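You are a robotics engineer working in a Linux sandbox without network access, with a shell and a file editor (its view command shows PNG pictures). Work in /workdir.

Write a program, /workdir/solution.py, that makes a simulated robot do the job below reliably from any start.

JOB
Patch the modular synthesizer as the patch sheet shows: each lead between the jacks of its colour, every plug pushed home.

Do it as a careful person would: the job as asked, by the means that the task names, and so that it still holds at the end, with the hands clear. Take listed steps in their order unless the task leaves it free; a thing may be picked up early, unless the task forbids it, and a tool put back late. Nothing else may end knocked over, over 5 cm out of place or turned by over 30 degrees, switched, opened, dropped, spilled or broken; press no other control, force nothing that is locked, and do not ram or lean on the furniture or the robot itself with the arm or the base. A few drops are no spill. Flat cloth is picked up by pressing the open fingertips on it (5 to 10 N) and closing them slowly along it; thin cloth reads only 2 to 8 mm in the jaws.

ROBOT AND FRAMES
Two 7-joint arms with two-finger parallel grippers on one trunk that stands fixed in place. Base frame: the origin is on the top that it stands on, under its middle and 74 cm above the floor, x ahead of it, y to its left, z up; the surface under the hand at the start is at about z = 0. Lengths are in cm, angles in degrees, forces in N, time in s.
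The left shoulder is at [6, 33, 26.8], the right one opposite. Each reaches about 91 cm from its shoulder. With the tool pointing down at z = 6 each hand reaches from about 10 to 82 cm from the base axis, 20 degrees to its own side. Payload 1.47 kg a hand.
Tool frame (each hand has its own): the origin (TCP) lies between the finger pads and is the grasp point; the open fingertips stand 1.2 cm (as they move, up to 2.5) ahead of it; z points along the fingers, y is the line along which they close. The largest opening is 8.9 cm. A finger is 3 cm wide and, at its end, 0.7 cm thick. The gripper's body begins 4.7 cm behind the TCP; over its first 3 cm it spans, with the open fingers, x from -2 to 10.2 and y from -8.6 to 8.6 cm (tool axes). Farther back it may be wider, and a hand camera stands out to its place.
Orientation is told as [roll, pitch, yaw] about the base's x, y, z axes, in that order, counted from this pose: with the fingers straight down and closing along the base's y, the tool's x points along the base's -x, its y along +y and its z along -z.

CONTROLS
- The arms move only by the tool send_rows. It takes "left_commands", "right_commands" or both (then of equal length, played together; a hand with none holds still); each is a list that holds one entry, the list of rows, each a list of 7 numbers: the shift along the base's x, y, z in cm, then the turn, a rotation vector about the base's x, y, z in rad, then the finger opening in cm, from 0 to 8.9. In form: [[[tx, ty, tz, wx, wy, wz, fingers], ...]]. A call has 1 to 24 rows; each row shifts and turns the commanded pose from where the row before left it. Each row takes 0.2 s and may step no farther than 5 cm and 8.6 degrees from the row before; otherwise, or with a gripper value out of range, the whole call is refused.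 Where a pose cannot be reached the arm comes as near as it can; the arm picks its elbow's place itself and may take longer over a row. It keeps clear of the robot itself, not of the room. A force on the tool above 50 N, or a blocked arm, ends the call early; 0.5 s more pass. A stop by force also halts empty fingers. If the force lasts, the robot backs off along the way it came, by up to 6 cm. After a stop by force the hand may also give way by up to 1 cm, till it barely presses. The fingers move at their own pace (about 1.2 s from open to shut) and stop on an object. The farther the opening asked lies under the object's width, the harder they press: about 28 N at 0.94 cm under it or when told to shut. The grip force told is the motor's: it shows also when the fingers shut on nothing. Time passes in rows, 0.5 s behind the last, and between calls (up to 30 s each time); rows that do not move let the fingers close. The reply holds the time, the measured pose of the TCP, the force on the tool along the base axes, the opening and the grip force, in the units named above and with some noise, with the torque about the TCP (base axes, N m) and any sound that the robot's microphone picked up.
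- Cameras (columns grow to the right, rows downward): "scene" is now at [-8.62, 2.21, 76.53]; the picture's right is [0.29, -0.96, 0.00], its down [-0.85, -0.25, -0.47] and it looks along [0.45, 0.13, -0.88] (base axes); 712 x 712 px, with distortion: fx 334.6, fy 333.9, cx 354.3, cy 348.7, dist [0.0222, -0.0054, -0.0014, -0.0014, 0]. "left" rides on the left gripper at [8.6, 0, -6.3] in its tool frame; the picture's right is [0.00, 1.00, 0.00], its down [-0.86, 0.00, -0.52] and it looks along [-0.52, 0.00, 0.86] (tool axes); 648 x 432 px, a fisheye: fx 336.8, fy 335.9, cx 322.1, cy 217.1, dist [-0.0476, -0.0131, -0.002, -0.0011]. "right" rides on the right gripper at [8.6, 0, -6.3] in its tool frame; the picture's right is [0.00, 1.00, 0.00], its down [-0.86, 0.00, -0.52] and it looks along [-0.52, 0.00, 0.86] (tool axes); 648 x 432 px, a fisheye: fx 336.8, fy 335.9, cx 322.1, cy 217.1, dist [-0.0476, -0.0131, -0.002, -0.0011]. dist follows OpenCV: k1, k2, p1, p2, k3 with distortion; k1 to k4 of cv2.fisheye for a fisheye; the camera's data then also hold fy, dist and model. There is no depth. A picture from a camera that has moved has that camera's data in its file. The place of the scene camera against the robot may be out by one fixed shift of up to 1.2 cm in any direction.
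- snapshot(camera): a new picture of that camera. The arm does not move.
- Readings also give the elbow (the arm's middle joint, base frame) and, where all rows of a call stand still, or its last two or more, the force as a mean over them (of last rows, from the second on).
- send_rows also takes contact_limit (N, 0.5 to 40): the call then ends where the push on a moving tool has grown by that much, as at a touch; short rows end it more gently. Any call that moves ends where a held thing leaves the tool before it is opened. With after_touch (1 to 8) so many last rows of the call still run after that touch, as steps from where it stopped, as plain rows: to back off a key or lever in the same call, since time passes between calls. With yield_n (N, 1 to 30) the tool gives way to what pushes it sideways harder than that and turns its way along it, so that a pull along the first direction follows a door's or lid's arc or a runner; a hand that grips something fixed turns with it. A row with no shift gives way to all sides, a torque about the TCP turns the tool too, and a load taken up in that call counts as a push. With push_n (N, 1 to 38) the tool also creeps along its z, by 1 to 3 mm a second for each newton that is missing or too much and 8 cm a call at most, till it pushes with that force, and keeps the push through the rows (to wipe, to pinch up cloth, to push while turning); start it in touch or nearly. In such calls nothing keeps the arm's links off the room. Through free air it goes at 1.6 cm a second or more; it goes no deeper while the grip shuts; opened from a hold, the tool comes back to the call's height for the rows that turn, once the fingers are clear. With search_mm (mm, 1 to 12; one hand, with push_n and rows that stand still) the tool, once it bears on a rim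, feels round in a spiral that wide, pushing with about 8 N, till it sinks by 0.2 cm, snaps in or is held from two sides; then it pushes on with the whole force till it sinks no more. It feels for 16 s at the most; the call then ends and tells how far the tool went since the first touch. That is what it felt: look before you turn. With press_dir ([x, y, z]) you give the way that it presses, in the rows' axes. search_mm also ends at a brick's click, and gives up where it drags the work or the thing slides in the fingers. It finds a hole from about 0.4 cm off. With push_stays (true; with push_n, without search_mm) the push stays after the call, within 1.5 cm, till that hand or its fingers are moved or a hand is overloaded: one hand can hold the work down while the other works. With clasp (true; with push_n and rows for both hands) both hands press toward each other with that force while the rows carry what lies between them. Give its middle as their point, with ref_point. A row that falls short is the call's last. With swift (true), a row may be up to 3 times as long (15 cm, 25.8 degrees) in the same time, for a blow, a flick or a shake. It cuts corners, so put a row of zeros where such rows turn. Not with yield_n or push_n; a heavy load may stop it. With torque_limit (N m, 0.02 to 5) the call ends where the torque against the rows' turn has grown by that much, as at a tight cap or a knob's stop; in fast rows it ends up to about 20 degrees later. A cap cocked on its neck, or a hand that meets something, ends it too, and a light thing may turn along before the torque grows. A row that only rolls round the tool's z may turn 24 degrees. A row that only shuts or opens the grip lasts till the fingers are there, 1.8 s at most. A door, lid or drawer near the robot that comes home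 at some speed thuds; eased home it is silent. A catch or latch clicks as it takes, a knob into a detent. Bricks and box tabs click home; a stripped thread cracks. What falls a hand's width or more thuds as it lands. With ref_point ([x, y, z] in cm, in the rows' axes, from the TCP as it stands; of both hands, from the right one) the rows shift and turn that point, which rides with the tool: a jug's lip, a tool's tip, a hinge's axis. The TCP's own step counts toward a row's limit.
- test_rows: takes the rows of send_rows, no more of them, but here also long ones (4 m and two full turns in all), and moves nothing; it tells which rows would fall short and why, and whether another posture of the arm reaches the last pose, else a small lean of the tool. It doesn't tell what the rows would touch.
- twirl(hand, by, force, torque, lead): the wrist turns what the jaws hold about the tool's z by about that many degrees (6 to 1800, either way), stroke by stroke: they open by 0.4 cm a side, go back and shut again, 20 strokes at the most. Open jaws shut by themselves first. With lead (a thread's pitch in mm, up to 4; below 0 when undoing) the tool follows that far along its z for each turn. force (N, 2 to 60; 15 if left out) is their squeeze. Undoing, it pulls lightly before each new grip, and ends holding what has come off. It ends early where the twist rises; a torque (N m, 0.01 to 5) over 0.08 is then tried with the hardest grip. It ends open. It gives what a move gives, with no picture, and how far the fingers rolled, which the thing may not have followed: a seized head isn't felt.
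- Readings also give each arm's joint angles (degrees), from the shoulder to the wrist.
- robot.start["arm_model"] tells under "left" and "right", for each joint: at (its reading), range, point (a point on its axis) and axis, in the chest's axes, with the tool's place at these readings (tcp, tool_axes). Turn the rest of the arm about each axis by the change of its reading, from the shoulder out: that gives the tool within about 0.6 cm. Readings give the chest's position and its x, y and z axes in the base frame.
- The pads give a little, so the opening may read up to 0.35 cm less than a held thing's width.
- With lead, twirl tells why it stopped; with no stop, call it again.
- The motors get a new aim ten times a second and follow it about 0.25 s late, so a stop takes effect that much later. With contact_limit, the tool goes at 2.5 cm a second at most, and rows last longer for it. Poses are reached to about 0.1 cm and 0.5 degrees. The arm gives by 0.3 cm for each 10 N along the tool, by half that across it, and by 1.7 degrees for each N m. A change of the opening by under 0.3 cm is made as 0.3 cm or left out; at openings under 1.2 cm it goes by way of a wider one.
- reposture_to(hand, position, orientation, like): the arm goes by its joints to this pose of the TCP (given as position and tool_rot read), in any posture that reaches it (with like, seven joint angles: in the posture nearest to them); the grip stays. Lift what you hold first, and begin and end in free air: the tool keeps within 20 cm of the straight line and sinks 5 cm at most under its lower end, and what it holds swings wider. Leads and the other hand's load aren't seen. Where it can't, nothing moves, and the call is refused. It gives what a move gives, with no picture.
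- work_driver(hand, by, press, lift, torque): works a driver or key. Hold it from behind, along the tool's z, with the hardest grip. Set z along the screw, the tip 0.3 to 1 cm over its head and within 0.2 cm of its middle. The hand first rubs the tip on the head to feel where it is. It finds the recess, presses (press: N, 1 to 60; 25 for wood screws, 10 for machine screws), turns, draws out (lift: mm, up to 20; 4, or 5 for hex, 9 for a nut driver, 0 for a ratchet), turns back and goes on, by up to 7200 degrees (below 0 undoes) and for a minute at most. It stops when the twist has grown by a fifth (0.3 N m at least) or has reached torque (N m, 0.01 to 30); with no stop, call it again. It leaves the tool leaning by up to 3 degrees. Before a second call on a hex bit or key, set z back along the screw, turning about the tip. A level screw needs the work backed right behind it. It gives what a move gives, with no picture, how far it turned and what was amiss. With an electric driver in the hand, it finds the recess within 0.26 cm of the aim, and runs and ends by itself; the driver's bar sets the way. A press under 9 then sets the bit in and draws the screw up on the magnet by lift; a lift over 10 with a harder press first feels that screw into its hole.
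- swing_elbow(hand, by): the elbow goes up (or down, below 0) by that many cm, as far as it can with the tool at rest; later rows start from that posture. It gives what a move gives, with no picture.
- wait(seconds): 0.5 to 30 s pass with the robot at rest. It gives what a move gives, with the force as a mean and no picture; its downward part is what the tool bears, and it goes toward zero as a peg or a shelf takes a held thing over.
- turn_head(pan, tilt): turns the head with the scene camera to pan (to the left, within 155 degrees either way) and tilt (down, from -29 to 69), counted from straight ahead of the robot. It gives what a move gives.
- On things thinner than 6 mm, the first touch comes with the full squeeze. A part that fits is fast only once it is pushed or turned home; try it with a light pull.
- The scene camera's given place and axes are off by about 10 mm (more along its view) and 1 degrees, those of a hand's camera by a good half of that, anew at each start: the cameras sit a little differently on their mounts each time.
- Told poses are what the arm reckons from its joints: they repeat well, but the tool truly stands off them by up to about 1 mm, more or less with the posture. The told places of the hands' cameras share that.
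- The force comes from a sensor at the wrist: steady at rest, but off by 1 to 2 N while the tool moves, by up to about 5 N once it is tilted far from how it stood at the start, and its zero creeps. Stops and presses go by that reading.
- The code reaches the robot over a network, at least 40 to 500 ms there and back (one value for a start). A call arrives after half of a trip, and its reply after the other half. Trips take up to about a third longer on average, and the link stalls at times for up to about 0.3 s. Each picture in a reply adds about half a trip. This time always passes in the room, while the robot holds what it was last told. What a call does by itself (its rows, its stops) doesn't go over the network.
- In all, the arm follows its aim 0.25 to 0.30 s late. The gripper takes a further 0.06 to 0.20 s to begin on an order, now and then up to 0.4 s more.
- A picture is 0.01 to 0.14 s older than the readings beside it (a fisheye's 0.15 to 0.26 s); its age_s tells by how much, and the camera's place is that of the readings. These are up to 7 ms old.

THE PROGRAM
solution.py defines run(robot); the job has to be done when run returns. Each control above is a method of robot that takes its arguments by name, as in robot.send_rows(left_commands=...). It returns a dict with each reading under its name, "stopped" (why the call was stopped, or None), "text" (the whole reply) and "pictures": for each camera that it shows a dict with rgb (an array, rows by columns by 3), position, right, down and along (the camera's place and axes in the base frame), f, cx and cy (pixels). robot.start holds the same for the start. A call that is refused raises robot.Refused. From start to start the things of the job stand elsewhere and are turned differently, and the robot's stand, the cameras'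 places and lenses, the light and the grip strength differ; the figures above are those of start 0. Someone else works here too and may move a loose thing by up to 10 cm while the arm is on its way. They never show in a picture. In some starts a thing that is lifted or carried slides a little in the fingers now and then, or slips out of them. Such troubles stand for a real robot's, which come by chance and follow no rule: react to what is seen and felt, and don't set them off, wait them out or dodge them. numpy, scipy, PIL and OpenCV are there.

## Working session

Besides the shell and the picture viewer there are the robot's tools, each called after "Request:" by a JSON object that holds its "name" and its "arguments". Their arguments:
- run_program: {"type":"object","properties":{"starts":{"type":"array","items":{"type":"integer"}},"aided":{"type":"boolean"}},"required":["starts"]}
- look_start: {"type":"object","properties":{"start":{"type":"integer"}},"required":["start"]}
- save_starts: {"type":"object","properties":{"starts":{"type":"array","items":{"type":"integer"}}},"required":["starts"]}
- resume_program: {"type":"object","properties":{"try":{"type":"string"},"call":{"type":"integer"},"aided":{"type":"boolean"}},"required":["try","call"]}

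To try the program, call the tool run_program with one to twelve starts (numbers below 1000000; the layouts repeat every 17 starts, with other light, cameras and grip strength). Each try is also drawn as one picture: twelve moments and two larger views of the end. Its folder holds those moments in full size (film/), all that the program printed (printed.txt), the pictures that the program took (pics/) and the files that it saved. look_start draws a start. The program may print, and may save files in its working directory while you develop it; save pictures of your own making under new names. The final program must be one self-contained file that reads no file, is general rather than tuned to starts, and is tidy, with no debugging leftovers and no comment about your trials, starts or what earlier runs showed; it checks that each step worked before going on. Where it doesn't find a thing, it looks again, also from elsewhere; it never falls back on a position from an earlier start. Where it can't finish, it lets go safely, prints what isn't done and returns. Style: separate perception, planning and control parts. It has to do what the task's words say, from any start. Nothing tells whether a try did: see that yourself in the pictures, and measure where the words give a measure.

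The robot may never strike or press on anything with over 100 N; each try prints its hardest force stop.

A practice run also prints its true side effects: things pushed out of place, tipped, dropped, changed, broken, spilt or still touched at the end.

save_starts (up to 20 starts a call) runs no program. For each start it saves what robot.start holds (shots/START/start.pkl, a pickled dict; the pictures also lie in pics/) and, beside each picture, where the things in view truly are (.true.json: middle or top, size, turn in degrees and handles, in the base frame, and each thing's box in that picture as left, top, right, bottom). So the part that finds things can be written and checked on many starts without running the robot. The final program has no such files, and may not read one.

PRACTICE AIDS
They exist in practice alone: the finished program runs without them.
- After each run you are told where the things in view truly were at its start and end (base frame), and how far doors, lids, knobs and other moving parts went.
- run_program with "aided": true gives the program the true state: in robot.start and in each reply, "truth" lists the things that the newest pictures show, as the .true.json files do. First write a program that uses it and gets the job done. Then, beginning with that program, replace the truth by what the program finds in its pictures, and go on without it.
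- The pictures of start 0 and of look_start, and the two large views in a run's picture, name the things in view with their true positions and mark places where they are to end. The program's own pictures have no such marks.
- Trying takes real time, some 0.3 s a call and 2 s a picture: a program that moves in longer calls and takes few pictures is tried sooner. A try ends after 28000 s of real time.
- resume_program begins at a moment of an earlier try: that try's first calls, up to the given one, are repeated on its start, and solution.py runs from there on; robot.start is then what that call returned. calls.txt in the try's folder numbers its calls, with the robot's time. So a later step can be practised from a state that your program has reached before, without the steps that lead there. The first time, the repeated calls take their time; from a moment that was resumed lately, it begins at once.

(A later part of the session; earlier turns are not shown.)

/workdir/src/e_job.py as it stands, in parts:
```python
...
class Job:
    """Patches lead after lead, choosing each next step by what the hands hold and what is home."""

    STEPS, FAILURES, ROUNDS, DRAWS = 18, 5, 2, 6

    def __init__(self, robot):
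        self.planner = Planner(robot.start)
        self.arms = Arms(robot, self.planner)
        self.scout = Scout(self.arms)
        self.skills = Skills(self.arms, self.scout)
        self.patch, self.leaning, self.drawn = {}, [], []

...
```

```bash
cd /workdir; sed -i 's/STEPS, FAILURES, ROUNDS, DRAWS = 18, 5, 2, 6/STEPS, FAILURES, ROUNDS, DRAWS = 18, 5, 3, 6/' src/e_job.py; ./build.sh; (OMP_NUM_THREADS=1 bash dev/allplans.sh > tmp/allplans.out 2>&1 &) ; sed -n 1,260p src/b_see.py
```

```text
1988 solution.py
# =============================================================================
# Perception
# =============================================================================

class Mount:
    """Where a hand camera sits in the tool frame; the rows of axes are right, down and along."""

    def __init__(self, place, axes):
        self.place, self.axes = place, axes

    @staticmethod
    def told(picture, tool_place, tool):
        place, axes = told_pose(picture)
        return Mount((place - tool_place) @ tool, axes @ tool)

    def moved(self, change):
        return Mount(self.place + change[:3], Rotation.from_rotvec(change[3:]).as_matrix() @ self.axes)


def told_pose(picture):
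    axes = np.array([picture["right"], picture["down"], picture["along"]], float)
    return np.array(picture["position"], float), Rotation.from_matrix(axes).as_matrix()


class View:
    """A picture with its camera's pose and lens."""

    def __init__(self, picture, gain, mount=None, tool_frame=None):
        self.rgb = np.asarray(picture["rgb"], np.float32) * np.float32(gain)
        self.focal = np.array([picture["f"], picture.get("fy", picture["f"])])
        self.centre = np.array([picture["cx"], picture["cy"]])
        self.dist = np.r_[picture.get("dist", []), np.zeros(5)][:5]
        self.fisheye = picture.get("model") == "fisheye"
        self.tool_frame = tool_frame
        self.place, self.axes = told_pose(picture)
        if mount is not None:
            self.remount(mount)

    def remount(self, mount):
        tool_place, tool = self.tool_frame
        self.place, self.axes = tool_place + tool @ mount.place, mount.axes @ tool.T

    def project(self, points):
        local = (np.asarray(points, float) - self.place) @ self.axes.T
        k = self.dist
        radius = np.hypot(local[..., :1], local[..., 1:2]) + 1e-9
        angle = np.arctan2(radius, local[..., 2:])
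        if self.fisheye:
            a2 = angle ** 2
            flat = local[..., :2] / radius * angle * (1 + a2 * (k[0] + a2 * (k[1] + a2 * (k[2] + a2 * k[3]))))
        else:
            flat = local[..., :2] / np.maximum(local[..., 2:], 1e-6)
            r2 = (flat ** 2).sum(axis=-1, keepdims=True)
            skew = np.array([k[3], k[2]])
            flat = flat * (1 + r2 * (k[0] + r2 * (k[1] + r2 * k[4])) + 2 * (flat @ skew)[..., None]) + r2 * skew
        return np.where(angle < 1.0, flat * self.focal + self.centre, -1e3)

    def shows(self, points, border=2.0):
        pixels = self.project(points)
        return np.all((pixels > border) & (pixels < np.array(self.rgb.shape[1::-1]) - 1 - border), axis=-1)

    def sample(self, image, points):
        return read_pixels(image, self.project(points))


def read_pixels(image, pixels):
    pixels = np.float32(pixels)
    return cv2.remap(image, pixels[..., 0], pixels[..., 1], cv2.INTER_LINEAR)


def grid(first, second, cell):
    """Two coordinate planes over the spans (from, to), in steps of cell."""
    return np.meshgrid(*(np.linspace(a, b, round(abs(b - a) / cell) + 1) for a, b in (first, second)), indexing="ij")


def blurred(image, sigma):
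    return cv2.GaussianBlur(np.float32(image), (0, 0), sigma)


def disc(diameter):
    size = 2 * int(diameter / 2) + 1
    return cv2.getStructuringElement(cv2.MORPH_ELLIPSE, (size, size))


def likeness(rgb, colour):
    """How much each pixel has of a lead's colour: about 1 on the lead, 0 on grey and other hues."""
    hue, strength = COLOURS[colour]
    red, green, blue = np.moveaxis(rgb, -1, 0)
    a, b = red - (green + blue) / 2, (green - blue) * 0.866
    cos, sin, _ = heading(hue)
    along, across = a * cos + b * sin, np.abs(b * cos - a * sin)
    return np.float32(np.clip((along - 1.2 * across) / (rgb.max(axis=-1) + 8.0) / strength, 0.0, 1.3))


def best_match(image, pattern):
    scores = cv2.matchTemplate(np.float32(image), np.float32(pattern), cv2.TM_CCOEFF_NORMED)
    _, score, _, (column, row) = cv2.minMaxLoc(np.nan_to_num(scores, posinf=0.0))
    return score, row, column


# ---- The synthesizer --------------------------------------------------------

def panel_pattern(cell):
    """How light the panel is, with its row of light and dark modules: (back, left, lightness)."""
    back, left = grid((9.2, -3.6), (16.4, -16.4), cell)
    column, aside = np.divmod(left + 3 * COLUMN_PITCH, COLUMN_PITCH)
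    aside -= COLUMN_PITCH / 2
    label = (np.abs(back - 5.05) < 0.6) & (np.abs(aside) < 2.4)
    knob = np.hypot(back - ROW_PITCH / 2 - KNOB_BEHIND, aside) < 1.0
    return back, left, blurred(np.where(label, 0.8 - 0.6 * (column % 2), column % 2) * ~knob, 0.25 / cell)


def lightness(view):
    return blurred(np.log(view.rgb.mean(axis=2) + 15.0), 1.0)


def find_panel(view, around=(30.0, 23.0), reach=(25.0, 37.0), least=0.65):
    """The panel's rough pose near a place, or None if its pattern matches less well than `least`."""
    cell = 0.4
    back, left, pattern = panel_pattern(cell)
    grey, found = lightness(view), []
    backs, lefts = grid(*((part.max() + far, part.min() - far) for part, far in zip((back, left), reach)), cell)
    for yaw in np.arange(-30.0, 31.0, 2.0):
        points = Panel([*around, PANEL_HEIGHT], yaw).point(backs, lefts)
        score, row, column = best_match(np.where(view.shows(points), view.sample(grey, points), grey.mean()), pattern)
        found.append((score, yaw, points[row + round(back[0, 0] / cell), column + round(left[0, 0] / cell)]))
    score, yaw, middle = max(found, key=lambda match: match[0])
    return Panel(middle, yaw) if score > least else None


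def pattern_match(views):
    """A measure of how well the views show the panel's pattern at a pose."""
    (back, left, pattern), greys = panel_pattern(0.2), [lightness(view) for view in views]

    def match(panel):
        points = panel.point(back, left)
        shown = [view.shows(points) for view in views]
        return np.mean([np.corrcoef(view.sample(grey, points)[part], pattern[part])[0, 1] * np.sqrt(part.mean())
                        if part.mean() > 0.1 else 0.0 for view, grey, part in zip(views, greys, shown)])

    return match


def modules_agree(view, panel):
    """Whether the modules show as this pose tells, rather than a row or a column of jacks off."""
    match = pattern_match([view])
    scores = [match(Panel(panel.point(rows * ROW_PITCH, columns * COLUMN_PITCH), panel.yaw))
              for rows, columns in itertools.product((0, -1, 1), repeat=2)]
    return scores[0] > max(0.3, *scores[1:])


def shown_near(view, panel):
    """The pose within a few cm of the given one at which the panel's pattern shows best."""
    shifts = itertools.product(np.arange(-4.2, 4.3, 0.6), np.arange(-4.0, 4.1, 1.0))
    return max((Panel(panel.point(*shift), panel.yaw) for shift in shifts), key=pattern_match([view]))


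def refind_panel(views, panel):
    """The panel's pose by its pattern, wherever it has gone since it stood as given; or None."""
    match = pattern_match(views)
    found = filter(None, (find_panel(view, panel.middle[:2], (12.0, 12.0), 0.3) for view in views))
    rough = max([panel] + [Panel(each.point(0.0, columns * COLUMN_PITCH), each.yaw)
                           for each in found for columns in (0, -2, 2)], key=match)

    def posed(values):
        return Panel(np.r_[rough.middle[:2] + values[:2], PANEL_HEIGHT], rough.yaw + 4.0 * values[2])

    best = minimize(lambda values: -match(posed(values)), np.zeros(3), method="Nelder-Mead",
                    options={"initial_simplex": 0.4 * np.eye(4, 3), "xatol": 0.01, "fatol": 0.001})
    return posed(best.x) if -best.fun > 0.38 else None


def find_jacks(view, panel, reach, jacks=JACKS):
    """The pixels of those jacks that show as a dark hole in a light ring near their places."""
    cell, half = 1 / 30, 14
    ring_y, ring_x = grid((-half, half), (-half, half), 1)
    radius, angle = np.hypot(ring_x, ring_y) * cell, np.arctan2(ring_y, ring_x)
    hole, kernels = radius < 0.14, []
    for sector in np.arange(8) * np.pi / 4:
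        arc = (np.cos(angle - sector) > 0.8) & (radius > 0.3) & (radius < 0.45)
        kernels.append(np.float32(arc / arc.sum() - hole / hole.sum()))
    span = (round(reach / cell) + half) * cell
    back, left = grid((span, -span), (span, -span), cell)
    grey, found = np.log(view.rgb.mean(axis=2) + 10.0), {}
    for jack in jacks:
        points = Panel(panel.jack(jack), panel.yaw).point(back, left)
        if not view.shows(points).all():
            continue
        image = view.sample(grey, points)
        scores = np.min([cv2.filter2D(image, -1, kernel) for kernel in kernels], axis=0)[half:-half, half:-half]
        _, score, _, (column, row) = cv2.minMaxLoc(scores)
        if score > 0.4:
            window = np.s_[row:row + 2 * half + 1, column:column + 2 * half + 1]
            near = image[window]
            level = (near[hole].mean() + np.median(near[(radius > 0.3) & (radius < 0.45)])) / 2
            weight = np.maximum(level - near, 0.0) * (radius < 0.27)
            found[jack] = view.project(np.tensordot(weight, points[window], 2) / weight.sum())
    return found


def fit_panel(views, panel, mount, jacks, least):
    """Fits the panel's pose to the jacks in the views, and with it the camera's mount if one is given.

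    Gives (panel, mount), or None if fewer than `least` jacks a view agree. Few jacks are only sought nearby.
    A mount that is off shows the panel at another place in each view, so it is first found in each by its pattern."""
    def posed(values):
        moved = mount.moved(values[4:]) if mount else None
        for view in views if mount else ():
            view.remount(moved)
        return Panel(panel.middle + values[:3], panel.yaw + values[3]), moved

    def misses(values):
        fitted = posed(values)[0]
        return np.array([view.project(fitted.jack(jack)) - pixel for view, jack, pixel in seen])

    doubt = np.array([3.0, 3.0, 0.5, 5.0] + [1.0] * 3 + [0.02] * 3 if mount else [3.0, 3.0, 0.5, 5.0])
    values = np.zeros(len(doubt))
    shown = [shown_near(view, panel) if mount else panel for view in views]
    for reach in (1.7, 0.7, 0.3) if least >= 3 else (0.5, 0.3):
        seen = [(view, *item) for view, rough in zip(views, shown)
                for item in find_jacks(view, rough, reach, jacks).items()]
        if len(seen) < least:
            return None
        values = least_squares(lambda v: np.r_[misses(v).ravel(), 0.3 * v / doubt], values, x_scale=doubt,
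                               loss="soft_l1" if reach > 1.0 else "cauchy", f_scale=0.5).x
        shown = [posed(values)[0]] * len(views)
    agreeing = np.sum(np.linalg.norm(misses(values), axis=1) < 1.2)
    return posed(values) if agreeing >= max(least * len(views), 0.7 * len(seen)) else None


def neutral_gain(views, panel):
    """The gains of red, green and blue that make the panel's light grey modules grey."""
    back, aside = grid((2.5, -3.0), (-2.2, 2.2), 0.5)
    points = np.concatenate([panel.point(back, (2.5 - column) * COLUMN_PITCH + aside) for column in (0, 4)])
    rgb = np.concatenate([view.sample(view.rgb, points)[view.shows(points)] for view in views]) + 1.0
    return 1.0 / np.median(rgb / rgb.mean(axis=1, keepdims=True), axis=0)


# ---- The patch sheet --------------------------------------------------------

def find_sheet(view, panel):
    """The pose of the sheet behind the panel by its diagram of the modules, or None."""
    cell = 0.25

    def marks(image):
        return blurred(image, 0.45 / cell) - blurred(image, 1.5 / cell)

    v, u = grid((SHEET_FRAME[1] + 0.5, SHEET_FRAME[0] - 0.5), (-20.5, 20.5), cell)
    aside = u % SHEET_PITCH - SHEET_PITCH / 2
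    drawn = np.any([np.hypot(aside, v - row) < 0.85 for row in (*SHEET_ROWS, SHEET_KNOBS)], axis=0)
    lines = (np.abs(aside) > SHEET_PITCH / 2 - cell) | np.any([np.abs(v - edge) < cell for edge in SHEET_FRAME], axis=0)
    pattern = marks(-np.maximum(drawn * (np.abs(u) < 3 * SHEET_PITCH), 0.3 * lines))
    dark = np.log(view.rgb.min(axis=2) + 25.0)

    def matched(sheet, sideways, upward):
        vs, us = grid((v[0, 0] + upward, v[-1, 0] - upward), (u[0, 0] - sideways, u[0, -1] + sideways), cell)
        points = sheet.point(us, vs)
        image = np.where(view.shows(points), view.sample(dark, points), np.median(dark))
        score, row, column = best_match(np.clip(marks(image), -0.3, 0.3), pattern)
        return score, Sheet(sheet.point(column * cell - sideways, upward - row * cell), sheet.yaw)
```

```bash
cd /workdir; sed -n 261,500p src/b_see.py
```

```text
    foot = panel.middle * [1.0, 1.0, 0.0]
    found = [matched(Sheet(foot + [behind, 0.0, 0.0], yaw), 25.0, 2.0)
             for behind in np.arange(12.0, 44.0, 2.0) for yaw in np.arange(-18.0, 19.0, 6.0)]
    score, sheet = max(found, key=lambda match: match[0])
    for step in (1.0, 0.5, 0.25):
        found = [matched(Sheet(sheet.foot + back * step * unit(sheet.point(0.0, 19.0) - view.place),
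                               sheet.yaw + 2.5 * step * yaw), 1.0, 1.0) for back in (-1, 0, 1) for yaw in (-1, 0, 1)]
        score, sheet = max(found, key=lambda match: match[0])
    return sheet if score > 0.55 else None


def read_patch(view, sheet):
    """The two jacks of each colour on the sheet, or None unless all twelve can be read."""
    cell = 0.1
    v, u = grid((1.4, -1.4), (-1.4, 1.4), cell)
    vs, us = grid((SHEET_FRAME[1], SHEET_FRAME[0]), (-19.0, 19.0), 0.5)
    rgb = view.sample(view.rgb, sheet.point(us, vs)).reshape(-1, 3)
    paper = np.median(rgb[rgb.sum(axis=1) >= np.median(rgb.sum(axis=1))], axis=0) + 1.0
    patch = {}
    for jack in JACKS:
        points = sheet.point(u + sheet.disc(jack)[0], v + sheet.disc(jack)[1])
        if not view.shows(points).all():
            return None
        rgb = view.sample(view.rgb, points) * (200.0 / paper)
        scores = {colour: cv2.erode(likeness(blurred(rgb, 1.5), colour), disc(0.9 / cell), borderValue=0).max()
                  for colour in COLOURS}
        colour = max(scores, key=scores.get)
        if scores[colour] > 0.45:
            patch.setdefault(colour, []).append(jack)
        elif np.median(rgb.min(axis=2)[np.hypot(u, v) < 0.6]) < 100.0:
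            return None
    return patch if patch and all(len(jacks) == 2 for jacks in patch.values()) else None


# ---- The leads --------------------------------------------------------------

def colour_map(view, colour, points, cell):
    """The likeness over a plane of points, less what broad things behind the lead have of it."""
    image = blurred(view.sample(likeness(blurred(view.rgb, 0.7), colour), points), 0.08 / cell)
    broad = np.minimum(cv2.morphologyEx(image, cv2.MORPH_OPEN, disc(2.6 / cell)), 0.7)
    return (image - broad) / (1.0 - broad)


def spot_plugs(view, colour, middle, first, second, half, fan, least):
    """Plugs of a colour in a square of the plane through middle, as (score, plug), the clearest first.

    A plug shows as a bar with a tail and nothing beside or before it. It points within `fan` of `first`."""
    cell = 0.1
    a, b = grid((-half, half), (-half, half), cell)
    image = colour_map(view, colour, middle + a[..., None] * first + b[..., None] * second, cell)
    thick = cv2.erode(image, disc(0.7 / cell))[::2, ::2]
    centres = 2.0 * cell * np.column_stack(np.unravel_index(np.argsort(-thick.ravel())[:1000], thick.shape))
    ways = np.array([heading(angle)[:2] for angle in np.arange(-fan, fan, 7.5)])

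    def shown(behind, aside):
        """The mean of the image over some points of a plug, for each centre and way."""
        points = [centres[:, None] + (BARREL / 2 - s) * ways + t * ways[:, ::-1] * [1.0, -1.0]
                  for s, t in itertools.product(behind, aside)]
        return np.mean([read_pixels(image, some[..., ::-1] / cell) for some in points], axis=0)

    halves = ((0.3, 0.7, 1.1), (1.6, 2.0, 2.4))
    barrel = np.min([shown(part, [side]) for part in halves for side in (-0.3, 0.3)], axis=0)
    around = shown((0.3, 0.8, 1.3, 1.8), (-1.0, 1.0)) + shown((-0.4, -0.7), (-0.3, 0.0, 0.3))
    scores, found = barrel - around + 0.5 * np.minimum(shown((3.1, 3.4, 3.7), [0.0]), barrel), []
    while len(found) < 4 and scores.max() > least:
        at, angle = np.unravel_index(scores.argmax(), scores.shape)
        front = centres[at] - half + ways[angle] * BARREL / 2
        found.append((scores.max(), Plug(middle + front @ [first, second], ways[angle] @ [first, second])))
        scores[cdist(centres, centres[at] + np.outer(np.arange(-2.0, 1.1, 0.5), ways[angle])).min(axis=1) < 0.8] = 0.0
    return found


def outline(view, plug):
    """Points on the outline of a plug's barrel, and for each the way out of it."""
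    side = unit(np.cross(plug.way, view.place - plug.behind(BARREL / 2)))
    near = np.cross(side, plug.way)
    stations = plug.behind(np.linspace(0.4, BARREL - 0.3, 8))
    front_rim = near * np.tanh(8.0 * unit(plug.front - view.place) @ plug.way)
    rim = [plug.front + (BARREL_R - 0.05) * (np.sin(a) * side + np.cos(a) * front_rim) for a in (-0.7, -0.5, 0.5, 0.7)]
    return (np.r_[stations + BARREL_R * side, stations - BARREL_R * side, rim],
            np.array([side] * 8 + [-side] * 8 + [plug.way] * 4))


def edges_near(image, pixels, normals, reach):
    """How far along each normal a lead ends, or NaN. The image holds the likeness, red, green and blue.

    The edge is sought where the likeness falls off, and placed where the colours change most."""
    steps = np.arange(-reach - 3.0, reach + 3.01, 0.25)
    along = normals[:, ::-1] * [1.0, -1.0]
    profile = np.mean([read_pixels(image, (pixels + k * along)[:, None] + steps[:, None] * normals[:, None])
                       for k in (-1.0, 0.0, 1.0)], axis=0)
    change, steps = profile[:, :-8] - profile[:, 8:], steps[4:-4]
    fall = change[..., 0] * (np.abs(steps) <= reach)
    best = steps[(fall * np.exp(-0.3 * (steps / reach) ** 2)).argmax(axis=1), None]
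    contrast = np.linalg.norm(change[..., 1:], axis=2) * (np.abs(steps - best) < 3.0) * (change[..., 0] > 0.0)
    weight = np.maximum(contrast - 0.6 * contrast.max(axis=1, keepdims=True), 0.0) + 1e-9
    return np.where(fall.max(axis=1) > 0.1, weight @ steps / weight.sum(axis=1), np.nan)


def fit_plug(views, colour, plug, doubt):
    """Fits a plug to its barrel's outline in the views, or gives None if that does not show.

    doubt: how far its place (three values) and its way (three values) may be from the given ones."""
    doubt = np.r_[doubt, 0.15]
    images = [np.dstack([likeness(rgb, colour), rgb]) for rgb in (blurred(view.rgb, 0.7) for view in views)]

    def posed(values):
        return Plug(plug.front + values[:3], plug.way + values[3:6])

    def misses(values):
        return np.concatenate([((view.project(outline(view, posed(values))[0]) - pixels) * normals).sum(axis=1)
                               + values[6] - edges for view, (pixels, normals, edges) in zip(views, seen)])

    values = np.zeros(7)
    for reach in (0.45, 0.3, 0.15):
        seen = []
        for view, image in zip(views, images):
            points, outward = outline(view, posed(values))
            pixels = view.project(points)
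            normals = view.project(points + 0.01 * outward) - pixels
            normals /= np.linalg.norm(normals, axis=1, keepdims=True) + 1e-9
            scale = view.focal[0] / np.linalg.norm(plug.front - view.place)
            seen.append((pixels, normals, edges_near(image, pixels, normals, max(2.0, round(reach * scale)))))
        values = least_squares(lambda v: np.r_[np.nan_to_num(misses(v)), 0.4 * v / doubt], values,
                               x_scale=doubt, loss="soft_l1", f_scale=0.6).x
    good = (np.abs(np.nan_to_num(misses(values), nan=9.0)) < 1.5).reshape(len(views), -1)
    sides_show = np.all(good[:, :8].sum(axis=1) >= 4) and np.all(good[:, 8:16].sum(axis=1) >= 4)
    return posed(values) if sides_show and good[:, 16:].sum() >= 2 else None


def find_lying(view, colour, middle, half, panel, sheet):
    """The one or two plugs of a colour that lie near a place, on the table, in a tray or on the panel."""
    found = []
    for on_panel, height in ((False, LYING_HEIGHT), (True, panel.middle[2] + BARREL_R)):
        for score, rough in spot_plugs(view, colour, np.r_[middle[:2], height], *np.eye(3)[:2], half, 180.0, 0.6):
            plug = fit_plug([view], colour, rough, [1.0, 1.0, 0.01, 0.2, 0.2, 0.001])
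            if plug and panel.carries(plug.behind(BARREL / 2)) == on_panel and not sheet.hides(plug.front, view.place):
                found.append((score, plug))
    found.sort(key=lambda item: -item[0])
    return [plug for score, plug in found[:2] if score > 0.7 * found[0][0]]


def find_hanging(view, colour, expected):
    """The plug of a colour that hangs about as expected, or somewhat farther, nearer or more tilted; or None."""
    sight = expected.behind(BARREL / 2) - view.place
    side = unit(np.cross(sight, expected.way))
    for tilt, share in itertools.product((0.0, 35.0, -35.0), (1.0, 1.25, 0.8)):
        downward = Rotation.from_rotvec(np.radians(tilt) * side).apply(expected.way)
        for _, rough in spot_plugs(view, colour, view.place + share * sight, downward, side, 10.0, 67.5, 0.45):
            plug = fit_plug([view], colour, rough, [2.0, 2.0, 2.0, 0.15, 0.15, 0.15])
            if plug and np.linalg.norm(plug.front - expected.front) < 12.0:
                return plug
    return None


def triangulate(sightings, colour):
    """A hanging plug from how it shows in two views: where the sight lines cross, then fitted to both."""
    views, plugs = zip(*sightings)
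    sights = [unit(plug.front - view.place) for view, plug in sightings]
    across = [np.eye(3) - np.outer(sight, sight) for sight in sights]
    front = np.linalg.lstsq(sum(across), sum(a @ view.place for a, view in zip(across, views)), rcond=None)[0]
    way = np.cross(*(np.cross(sight, plug.way) for sight, plug in zip(sights, plugs)))
    return fit_plug(views, colour, Plug(front, -way * np.sign(way[2])), [1.0, 1.0, 1.0, 0.1, 0.1, 0.1])


def plumbed(plug):
    """A hanging plug as it most likely is: a slight tilt is in large part an error of sight."""
    share = np.interp(np.degrees(np.arccos(-plug.way[2])), (7.0, 14.0), (0.3, 1.0))
    way = unit(plug.way * [share, share, 1.0])
    return Plug(plug.behind(BARREL / 2) + BARREL / 2 * way, way)


def barrel_ends(view, colour, plug):
    """How far behind their places on the plug's axis the front and the rear of its barrel show, or None."""
    side = unit(np.cross(plug.way, view.place - plug.front))
    near = np.cross(side, plug.way)
    image, cell = likeness(blurred(view.rgb, 0.7), colour), 0.02
    slides = np.arange(-2.2, 2.21, cell)

    def rise(station, asides, facing):
        points = [plug.behind(station + slides) + aside * side + facing * np.sqrt(BARREL_R ** 2 - aside ** 2) * near
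                  for aside in asides]
        profile = np.minimum(view.sample(image, np.array(points)), 0.6).mean(axis=0)
        return np.correlate(np.pad(profile, (15, 14), "edge"), np.repeat([-1.0, 1.0], 15) / 15)

    front, rear = rise(0.0, (-0.08, 0.0, 0.08), 1.0), -rise(BARREL, (-0.42, 0.42), -1.0)
    spread = round(0.5 / cell)
    best = np.argmax(front + 0.5 * cv2.dilate(np.float32(rear), np.ones((2 * spread + 1, 1))).ravel())
    if front[best] < 0.25:
        return None
    return slides[best], slides[np.argmax(rear - (np.abs(np.arange(len(rear)) - best) > spread))]


def stands_in(view, colour, place):
    """How much of a barrel of this colour shows upright over a jack, from 0 to 1."""
    plug = Plug(place, -UP)
    side = unit(np.cross(UP, view.place - place))
    points = np.array([plug.behind(np.linspace(0.3, BARREL, 12)) + aside * side for aside in (-0.3, 0.0, 0.3)])
    return np.mean(view.sample(likeness(blurred(view.rgb, 0.7), colour), points) > 0.4)


def is_empty(views, panel, jack, colour):
    """Whether a jack's hole shows and its plug does not."""
    return (all(stands_in(view, colour, panel.jack(jack)) < 0.5 for view in views)
            and any(find_jacks(view, panel, 0.5, [jack]) for view in views))


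def grow_curve(views, misses, start, end):
    """The cost and the points, 1 cm apart, of a curve of a cable's length that keeps to the low values of the misses.

    Many curves are grown step by step, and the cheapest are kept."""
    bends = np.multiply.outer((0.3, 0.6), list(itertools.product((-1, 0, 1), repeat=3)))
    bends = np.unique(bends.reshape(-1, 3), axis=0)
    curves, costs = np.array([[start - UP, start]]), np.zeros((1, 1))
    for remaining in range(CABLE - 1, -1, -1):
        last = curves[:, -1:] - curves[:, -2:-1]
        steps = (last + bends) / np.linalg.norm(last + bends, axis=2, keepdims=True)
        ends = curves[:, -1:] + steps
        too_far = np.maximum(np.linalg.norm(ends - end, axis=2) - remaining, 0.0)
        costs = costs + ((steps - last) ** 2).sum(axis=2) + 5.0 * too_far
        costs += sum(np.where(view.shows(ends), view.sample(miss, ends), 0.7) for view, miss in zip(views, misses))
        best, ends = np.argsort(costs.ravel())[:6000], ends.reshape(-1, 3)
        distinct = np.unique(np.round(ends[best] / 0.35) @ [1.0, 1e3, 1e6], return_index=True)[1]
        best = best[np.sort(distinct)[:600]]
        curves = np.concatenate([curves[best // len(bends)], ends[best, None]], axis=1)
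        costs = costs.ravel()[best, None]
    return costs[0, 0], curves[0, 1:]


def trace_cable(views, colour, tails):
    """Points on the cable from one tail to the other, and whether enough of it shows to be sure of them."""
    images = [np.minimum(likeness(blurred(view.rgb, 0.7), colour) / 0.8, 1.0) for view in views]
    misses = [1.0 - (blurred(image, 1.0) + blurred(cv2.dilate(image, np.ones((3, 3))), 1.5)) / 2 for image in images]
    (cost, curve), (back_cost, back_curve) = (grow_curve(views, misses, *ends) for ends in (tails, tails[::-1]))
    return curve if cost < back_cost else back_curve[::-1], min(cost, back_cost) < 0.5 * CABLE * len(views)
```

```bash
cd /workdir; sed -n 176,296p src/c_plan.py
```

```text
            tool, forearm, rest, motors = parts[hand]
            outer, other = np.r_[tool, forearm], np.vstack(parts[OTHER[hand]])
            found += [self.room.clearance(outer, without), gaps(tool, rest), gaps(np.r_[outer, motors], other) - 1.0]
        tails = [parts[hand][0][-1, :3] for hand in HANDS if state[hand].held] + [self.anchor]
        if len(tails) > 1 and tails[1] is not None:
            found.append([self.SPAN - np.linalg.norm(tails[0] - tails[1])])
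        return np.concatenate(found)

    def fits(self, hand_state, pose, without=()):
        """Whether the hand itself has room at a pose."""
        balls = np.c_[hand_state.shape[:, :3] @ tool_axes(pose).T + pose[:3], hand_state.shape[:, 3]]
        return self.room.clearance(balls, without).min() >= 0.0

    def trial(self, state, ways, margin=0.0, without=()):
        """The state after the ways, or None if they are not free. What is tight at first may stay as tight."""
        poses = sampled({hand: state[hand].pose for hand in ways}, ways, 3.0)
        joints = {hand: state[hand].joints for hand in HANDS}
        needed = np.minimum(self.clearances(state, joints, ways, without) - 0.3, margin)
        for row in range(1, len(next(iter(poses.values())))):
            for hand in ways:
                joints[hand] = self.models[hand].reach(poses[hand][row], joints[hand])
                if joints[hand] is None:
                    return None
            if np.any(self.clearances(state, joints, ways, without) < needed):
                return None
        for hand in ways:
            state = changed(state, hand, pose=ways[hand][-1], joints=joints[hand])
        return state

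    def upright(self, hand, pose, locked=(2,)):
        """Joint angles for a pose with the elbow over the line from shoulder to wrist, or None."""
        model = self.models[hand]
        out = bearing(pose[:3] - 24.0 * tool_axes(pose)[:, 2] - model.points[0])
        guess = [-SIDE[hand] * out, 0.0, 0.0, 100.0, 0.0, 70.0, -SIDE[hand] * wrapped(out - pose[3] - 180.0)]
        return model.reach(pose, np.clip(guess, *model.limits.T), locked, steps=40)

    def promising(self, state, goals):
        """Whether the hands could be at the goals at all."""
        if not all(self.fits(state[hand], goal) for hand, goal in goals.items()):
            return False
        joints = {hand: self.upright(hand, goals[hand], ()) if hand in goals else state[hand].joints for hand in HANDS}
        return all(each is not None for each in joints.values()) and self.clearances(state, joints, goals).min() > -3.0

    def swing(self, state, hand, pose):
        """The state with the arm upright at a pose, if it can turn its joints straight there."""
        goal = self.upright(hand, pose)
        if goal is None:
            return None
        joints = {each: state[each].joints for each in HANDS}
        for joints[hand] in np.linspace(joints[hand], goal, 20)[1:]:
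            if self.clearances(state, joints, [hand]).min() < 3.0:
                return None
        return changed(state, hand, pose=pose, joints=goal)

    def elbow_rise(self, state, hand):
        """How far the elbow has room to go up with the hand at rest."""
        joints = {each: state[each].joints for each in HANDS}
        needed = np.minimum(self.clearances(state, joints, [hand]) - 0.3, 1.5)
        joints[hand] = self.upright(hand, state[hand].pose)
        if joints[hand] is None or np.any(self.clearances(state, joints, [hand]) < needed):
            return 0.0
        now, raised = (self.models[hand].forward(each)[2][3, 2] for each in (state[hand].joints, joints[hand]))
        return raised - now

    def wound(self, state, hand, goal):
        """The goal, with its yaw counted the way round that the wrist can turn."""
        base, now = self.models[hand].points[0], state[hand]
        swing = wrapped(bearing(goal[:3] - base) - bearing(now.pose[:3] - base))
        options = wrapped(goal[3] - now.pose[3]) + np.array([0.0, -360.0, 360.0])
        wrist = now.joints[6] + SIDE[hand] * (options - swing)
        return np.r_[goal[:3], now.pose[3] + options[np.abs(wrist).argmin()], goal[4]]

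    def routes(self, state, goals):
        """Ways to the goals, the simplest first."""
        starts = {hand: state[hand].pose for hand in goals}

        def over(hand, rise):
            height = max(starts[hand][2], goals[hand][2]) + rise
            return [np.r_[pose[:2], height, pose[3:]] for pose in (starts[hand], goals[hand])] + [goals[hand]]

        yield {hand: [goals[hand]] for hand in goals}
        for rise in (0.0, 6.0, 14.0):
            yield {hand: over(hand, rise) for hand in goals}
        for ahead, aside in ((8.0, 0.0), (0.0, 8.0), (0.0, 22.0)):
            yield {hand: [shifted((starts[hand] + goals[hand]) / 2, [ahead, SIDE[hand] * aside, 4.0]), goals[hand]]
                   for hand in goals}
        if len(goals) == 2:
            for rise, first in itertools.product((0.0, 12.0), HANDS):
                second = OTHER[first]
                yield {first: over(first, rise) + [goals[first]] * 3, second: [starts[second]] * 3 + over(second, rise)}

    def route(self, state, goals, then=lambda after: True):
        """A free way to the goals after which `then` holds, and the state after it; or None."""
        if not self.promising(state, goals):
            return None
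        goals = {hand: self.wound(state, hand, goal) for hand, goal in goals.items()}
        for margin in (1.5, 0.2):
            for ways in self.routes(state, goals):
                after = self.trial(state, ways, margin)
                if after:
                    return (ways, after) if then(after) else None
        return None

    def approach(self, state, hand, pose, then=lambda after: True):
        """As route, for an empty hand that may first swing to a pose higher up: (that pose or None, ways)."""
        found = self.route(state, {hand: pose}, then)
        if found:
            return None, found[0]
        high = backed(np.r_[pose[:2], max(pose[2] + 6.0, 24.0), pose[3], pose[4] / 2], 8.0)
        swung = self.swing(state, hand, high)
        found = swung and self.route(swung, {hand: pose}, then)
        return (high, found[0]) if found else None


# ---- Grips and poses --------------------------------------------------------

STAGE_HEIGHT, PICK_HEIGHT, HANG_HEIGHT, HANG_DROP = 7.0, 5.0, 46.5, 30.8
PICK_OPENING, TAKE_OPENING, RELEASE_OPENING = 2.5, 3.3, 2.2
CABLE_GRIPS = np.array([[0.0, 0.0, 1.2], [0.0, 0.0, 1.75], [-0.8, 0.0, 1.6], [0.8, 0.0, 1.6]])
ROCK, STAND_GAP, TOUCH_SCATTER = 5.0, 8.5, 0.13
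HANG_SPOTS = ((33.0, 33.0), (38.0, 30.0), (29.0, 36.0), (33.0, 26.0))
```

```bash
cd /workdir; for i in $(seq 1 110); do if pgrep -f plansim.py >/dev/null; then sleep 5; else break; fi; done; cat tmp/allplans.out | cut -c1-200 | tail -60; awk 'length>120' solution.py | wc -l; python -m pyflakes solution.py 2>&1 | head
```

```text
0 [23.6 21.5] -6  ok 10 t 450 swings 2 cpu 9.6
1 [18.4 32.8] -4  ok 10 t 452 swings 0 cpu 9.5
2 [17.5 31.6] 4  ok 10 t 455 swings 0 cpu 7.7
3 [28.  26.5] 4  ok 10 t 450 swings 0 cpu 7.8
4 [20.4 22. ] 6  ok 10 t 452 swings 2 cpu 12.7
5 [20.5 27.6] 0  ok 10 t 451 swings 0 cpu 8.3
6 [19.6 31.6] -2  ok 10 t 452 swings 0 cpu 8.4
7 [24.  27.8] 3  ok 10 t 445 swings 0 cpu 6.4
8 [23.8 28. ] -2  ok 10 t 448 swings 0 cpu 6.6
9 [30.7 26.6] 1  ok 10 t 449 swings 1 cpu 9.0
10 [31.  31.4] 4  ok 10 t 449 swings 0 cpu 6.5
11 [22.6 31.8] 1  ok 10 t 452 swings 0 cpu 7.7
12 [23.6 22.9] -4  ok 10 t 448 swings 2 cpu 9.2
13 [20.7 27.7] 4  ok 10 t 448 swings 1 cpu 8.3
14 [25.5 31.7] 2  ok 10 t 454 swings 1 cpu 7.3
15 [25.  27.6] -2  ok 10 t 444 swings 0 cpu 7.2
16 [24.7 26.9] -5  ok 10 t 445 swings 0 cpu 6.3
0
python3.13: No module named pyflakes
```

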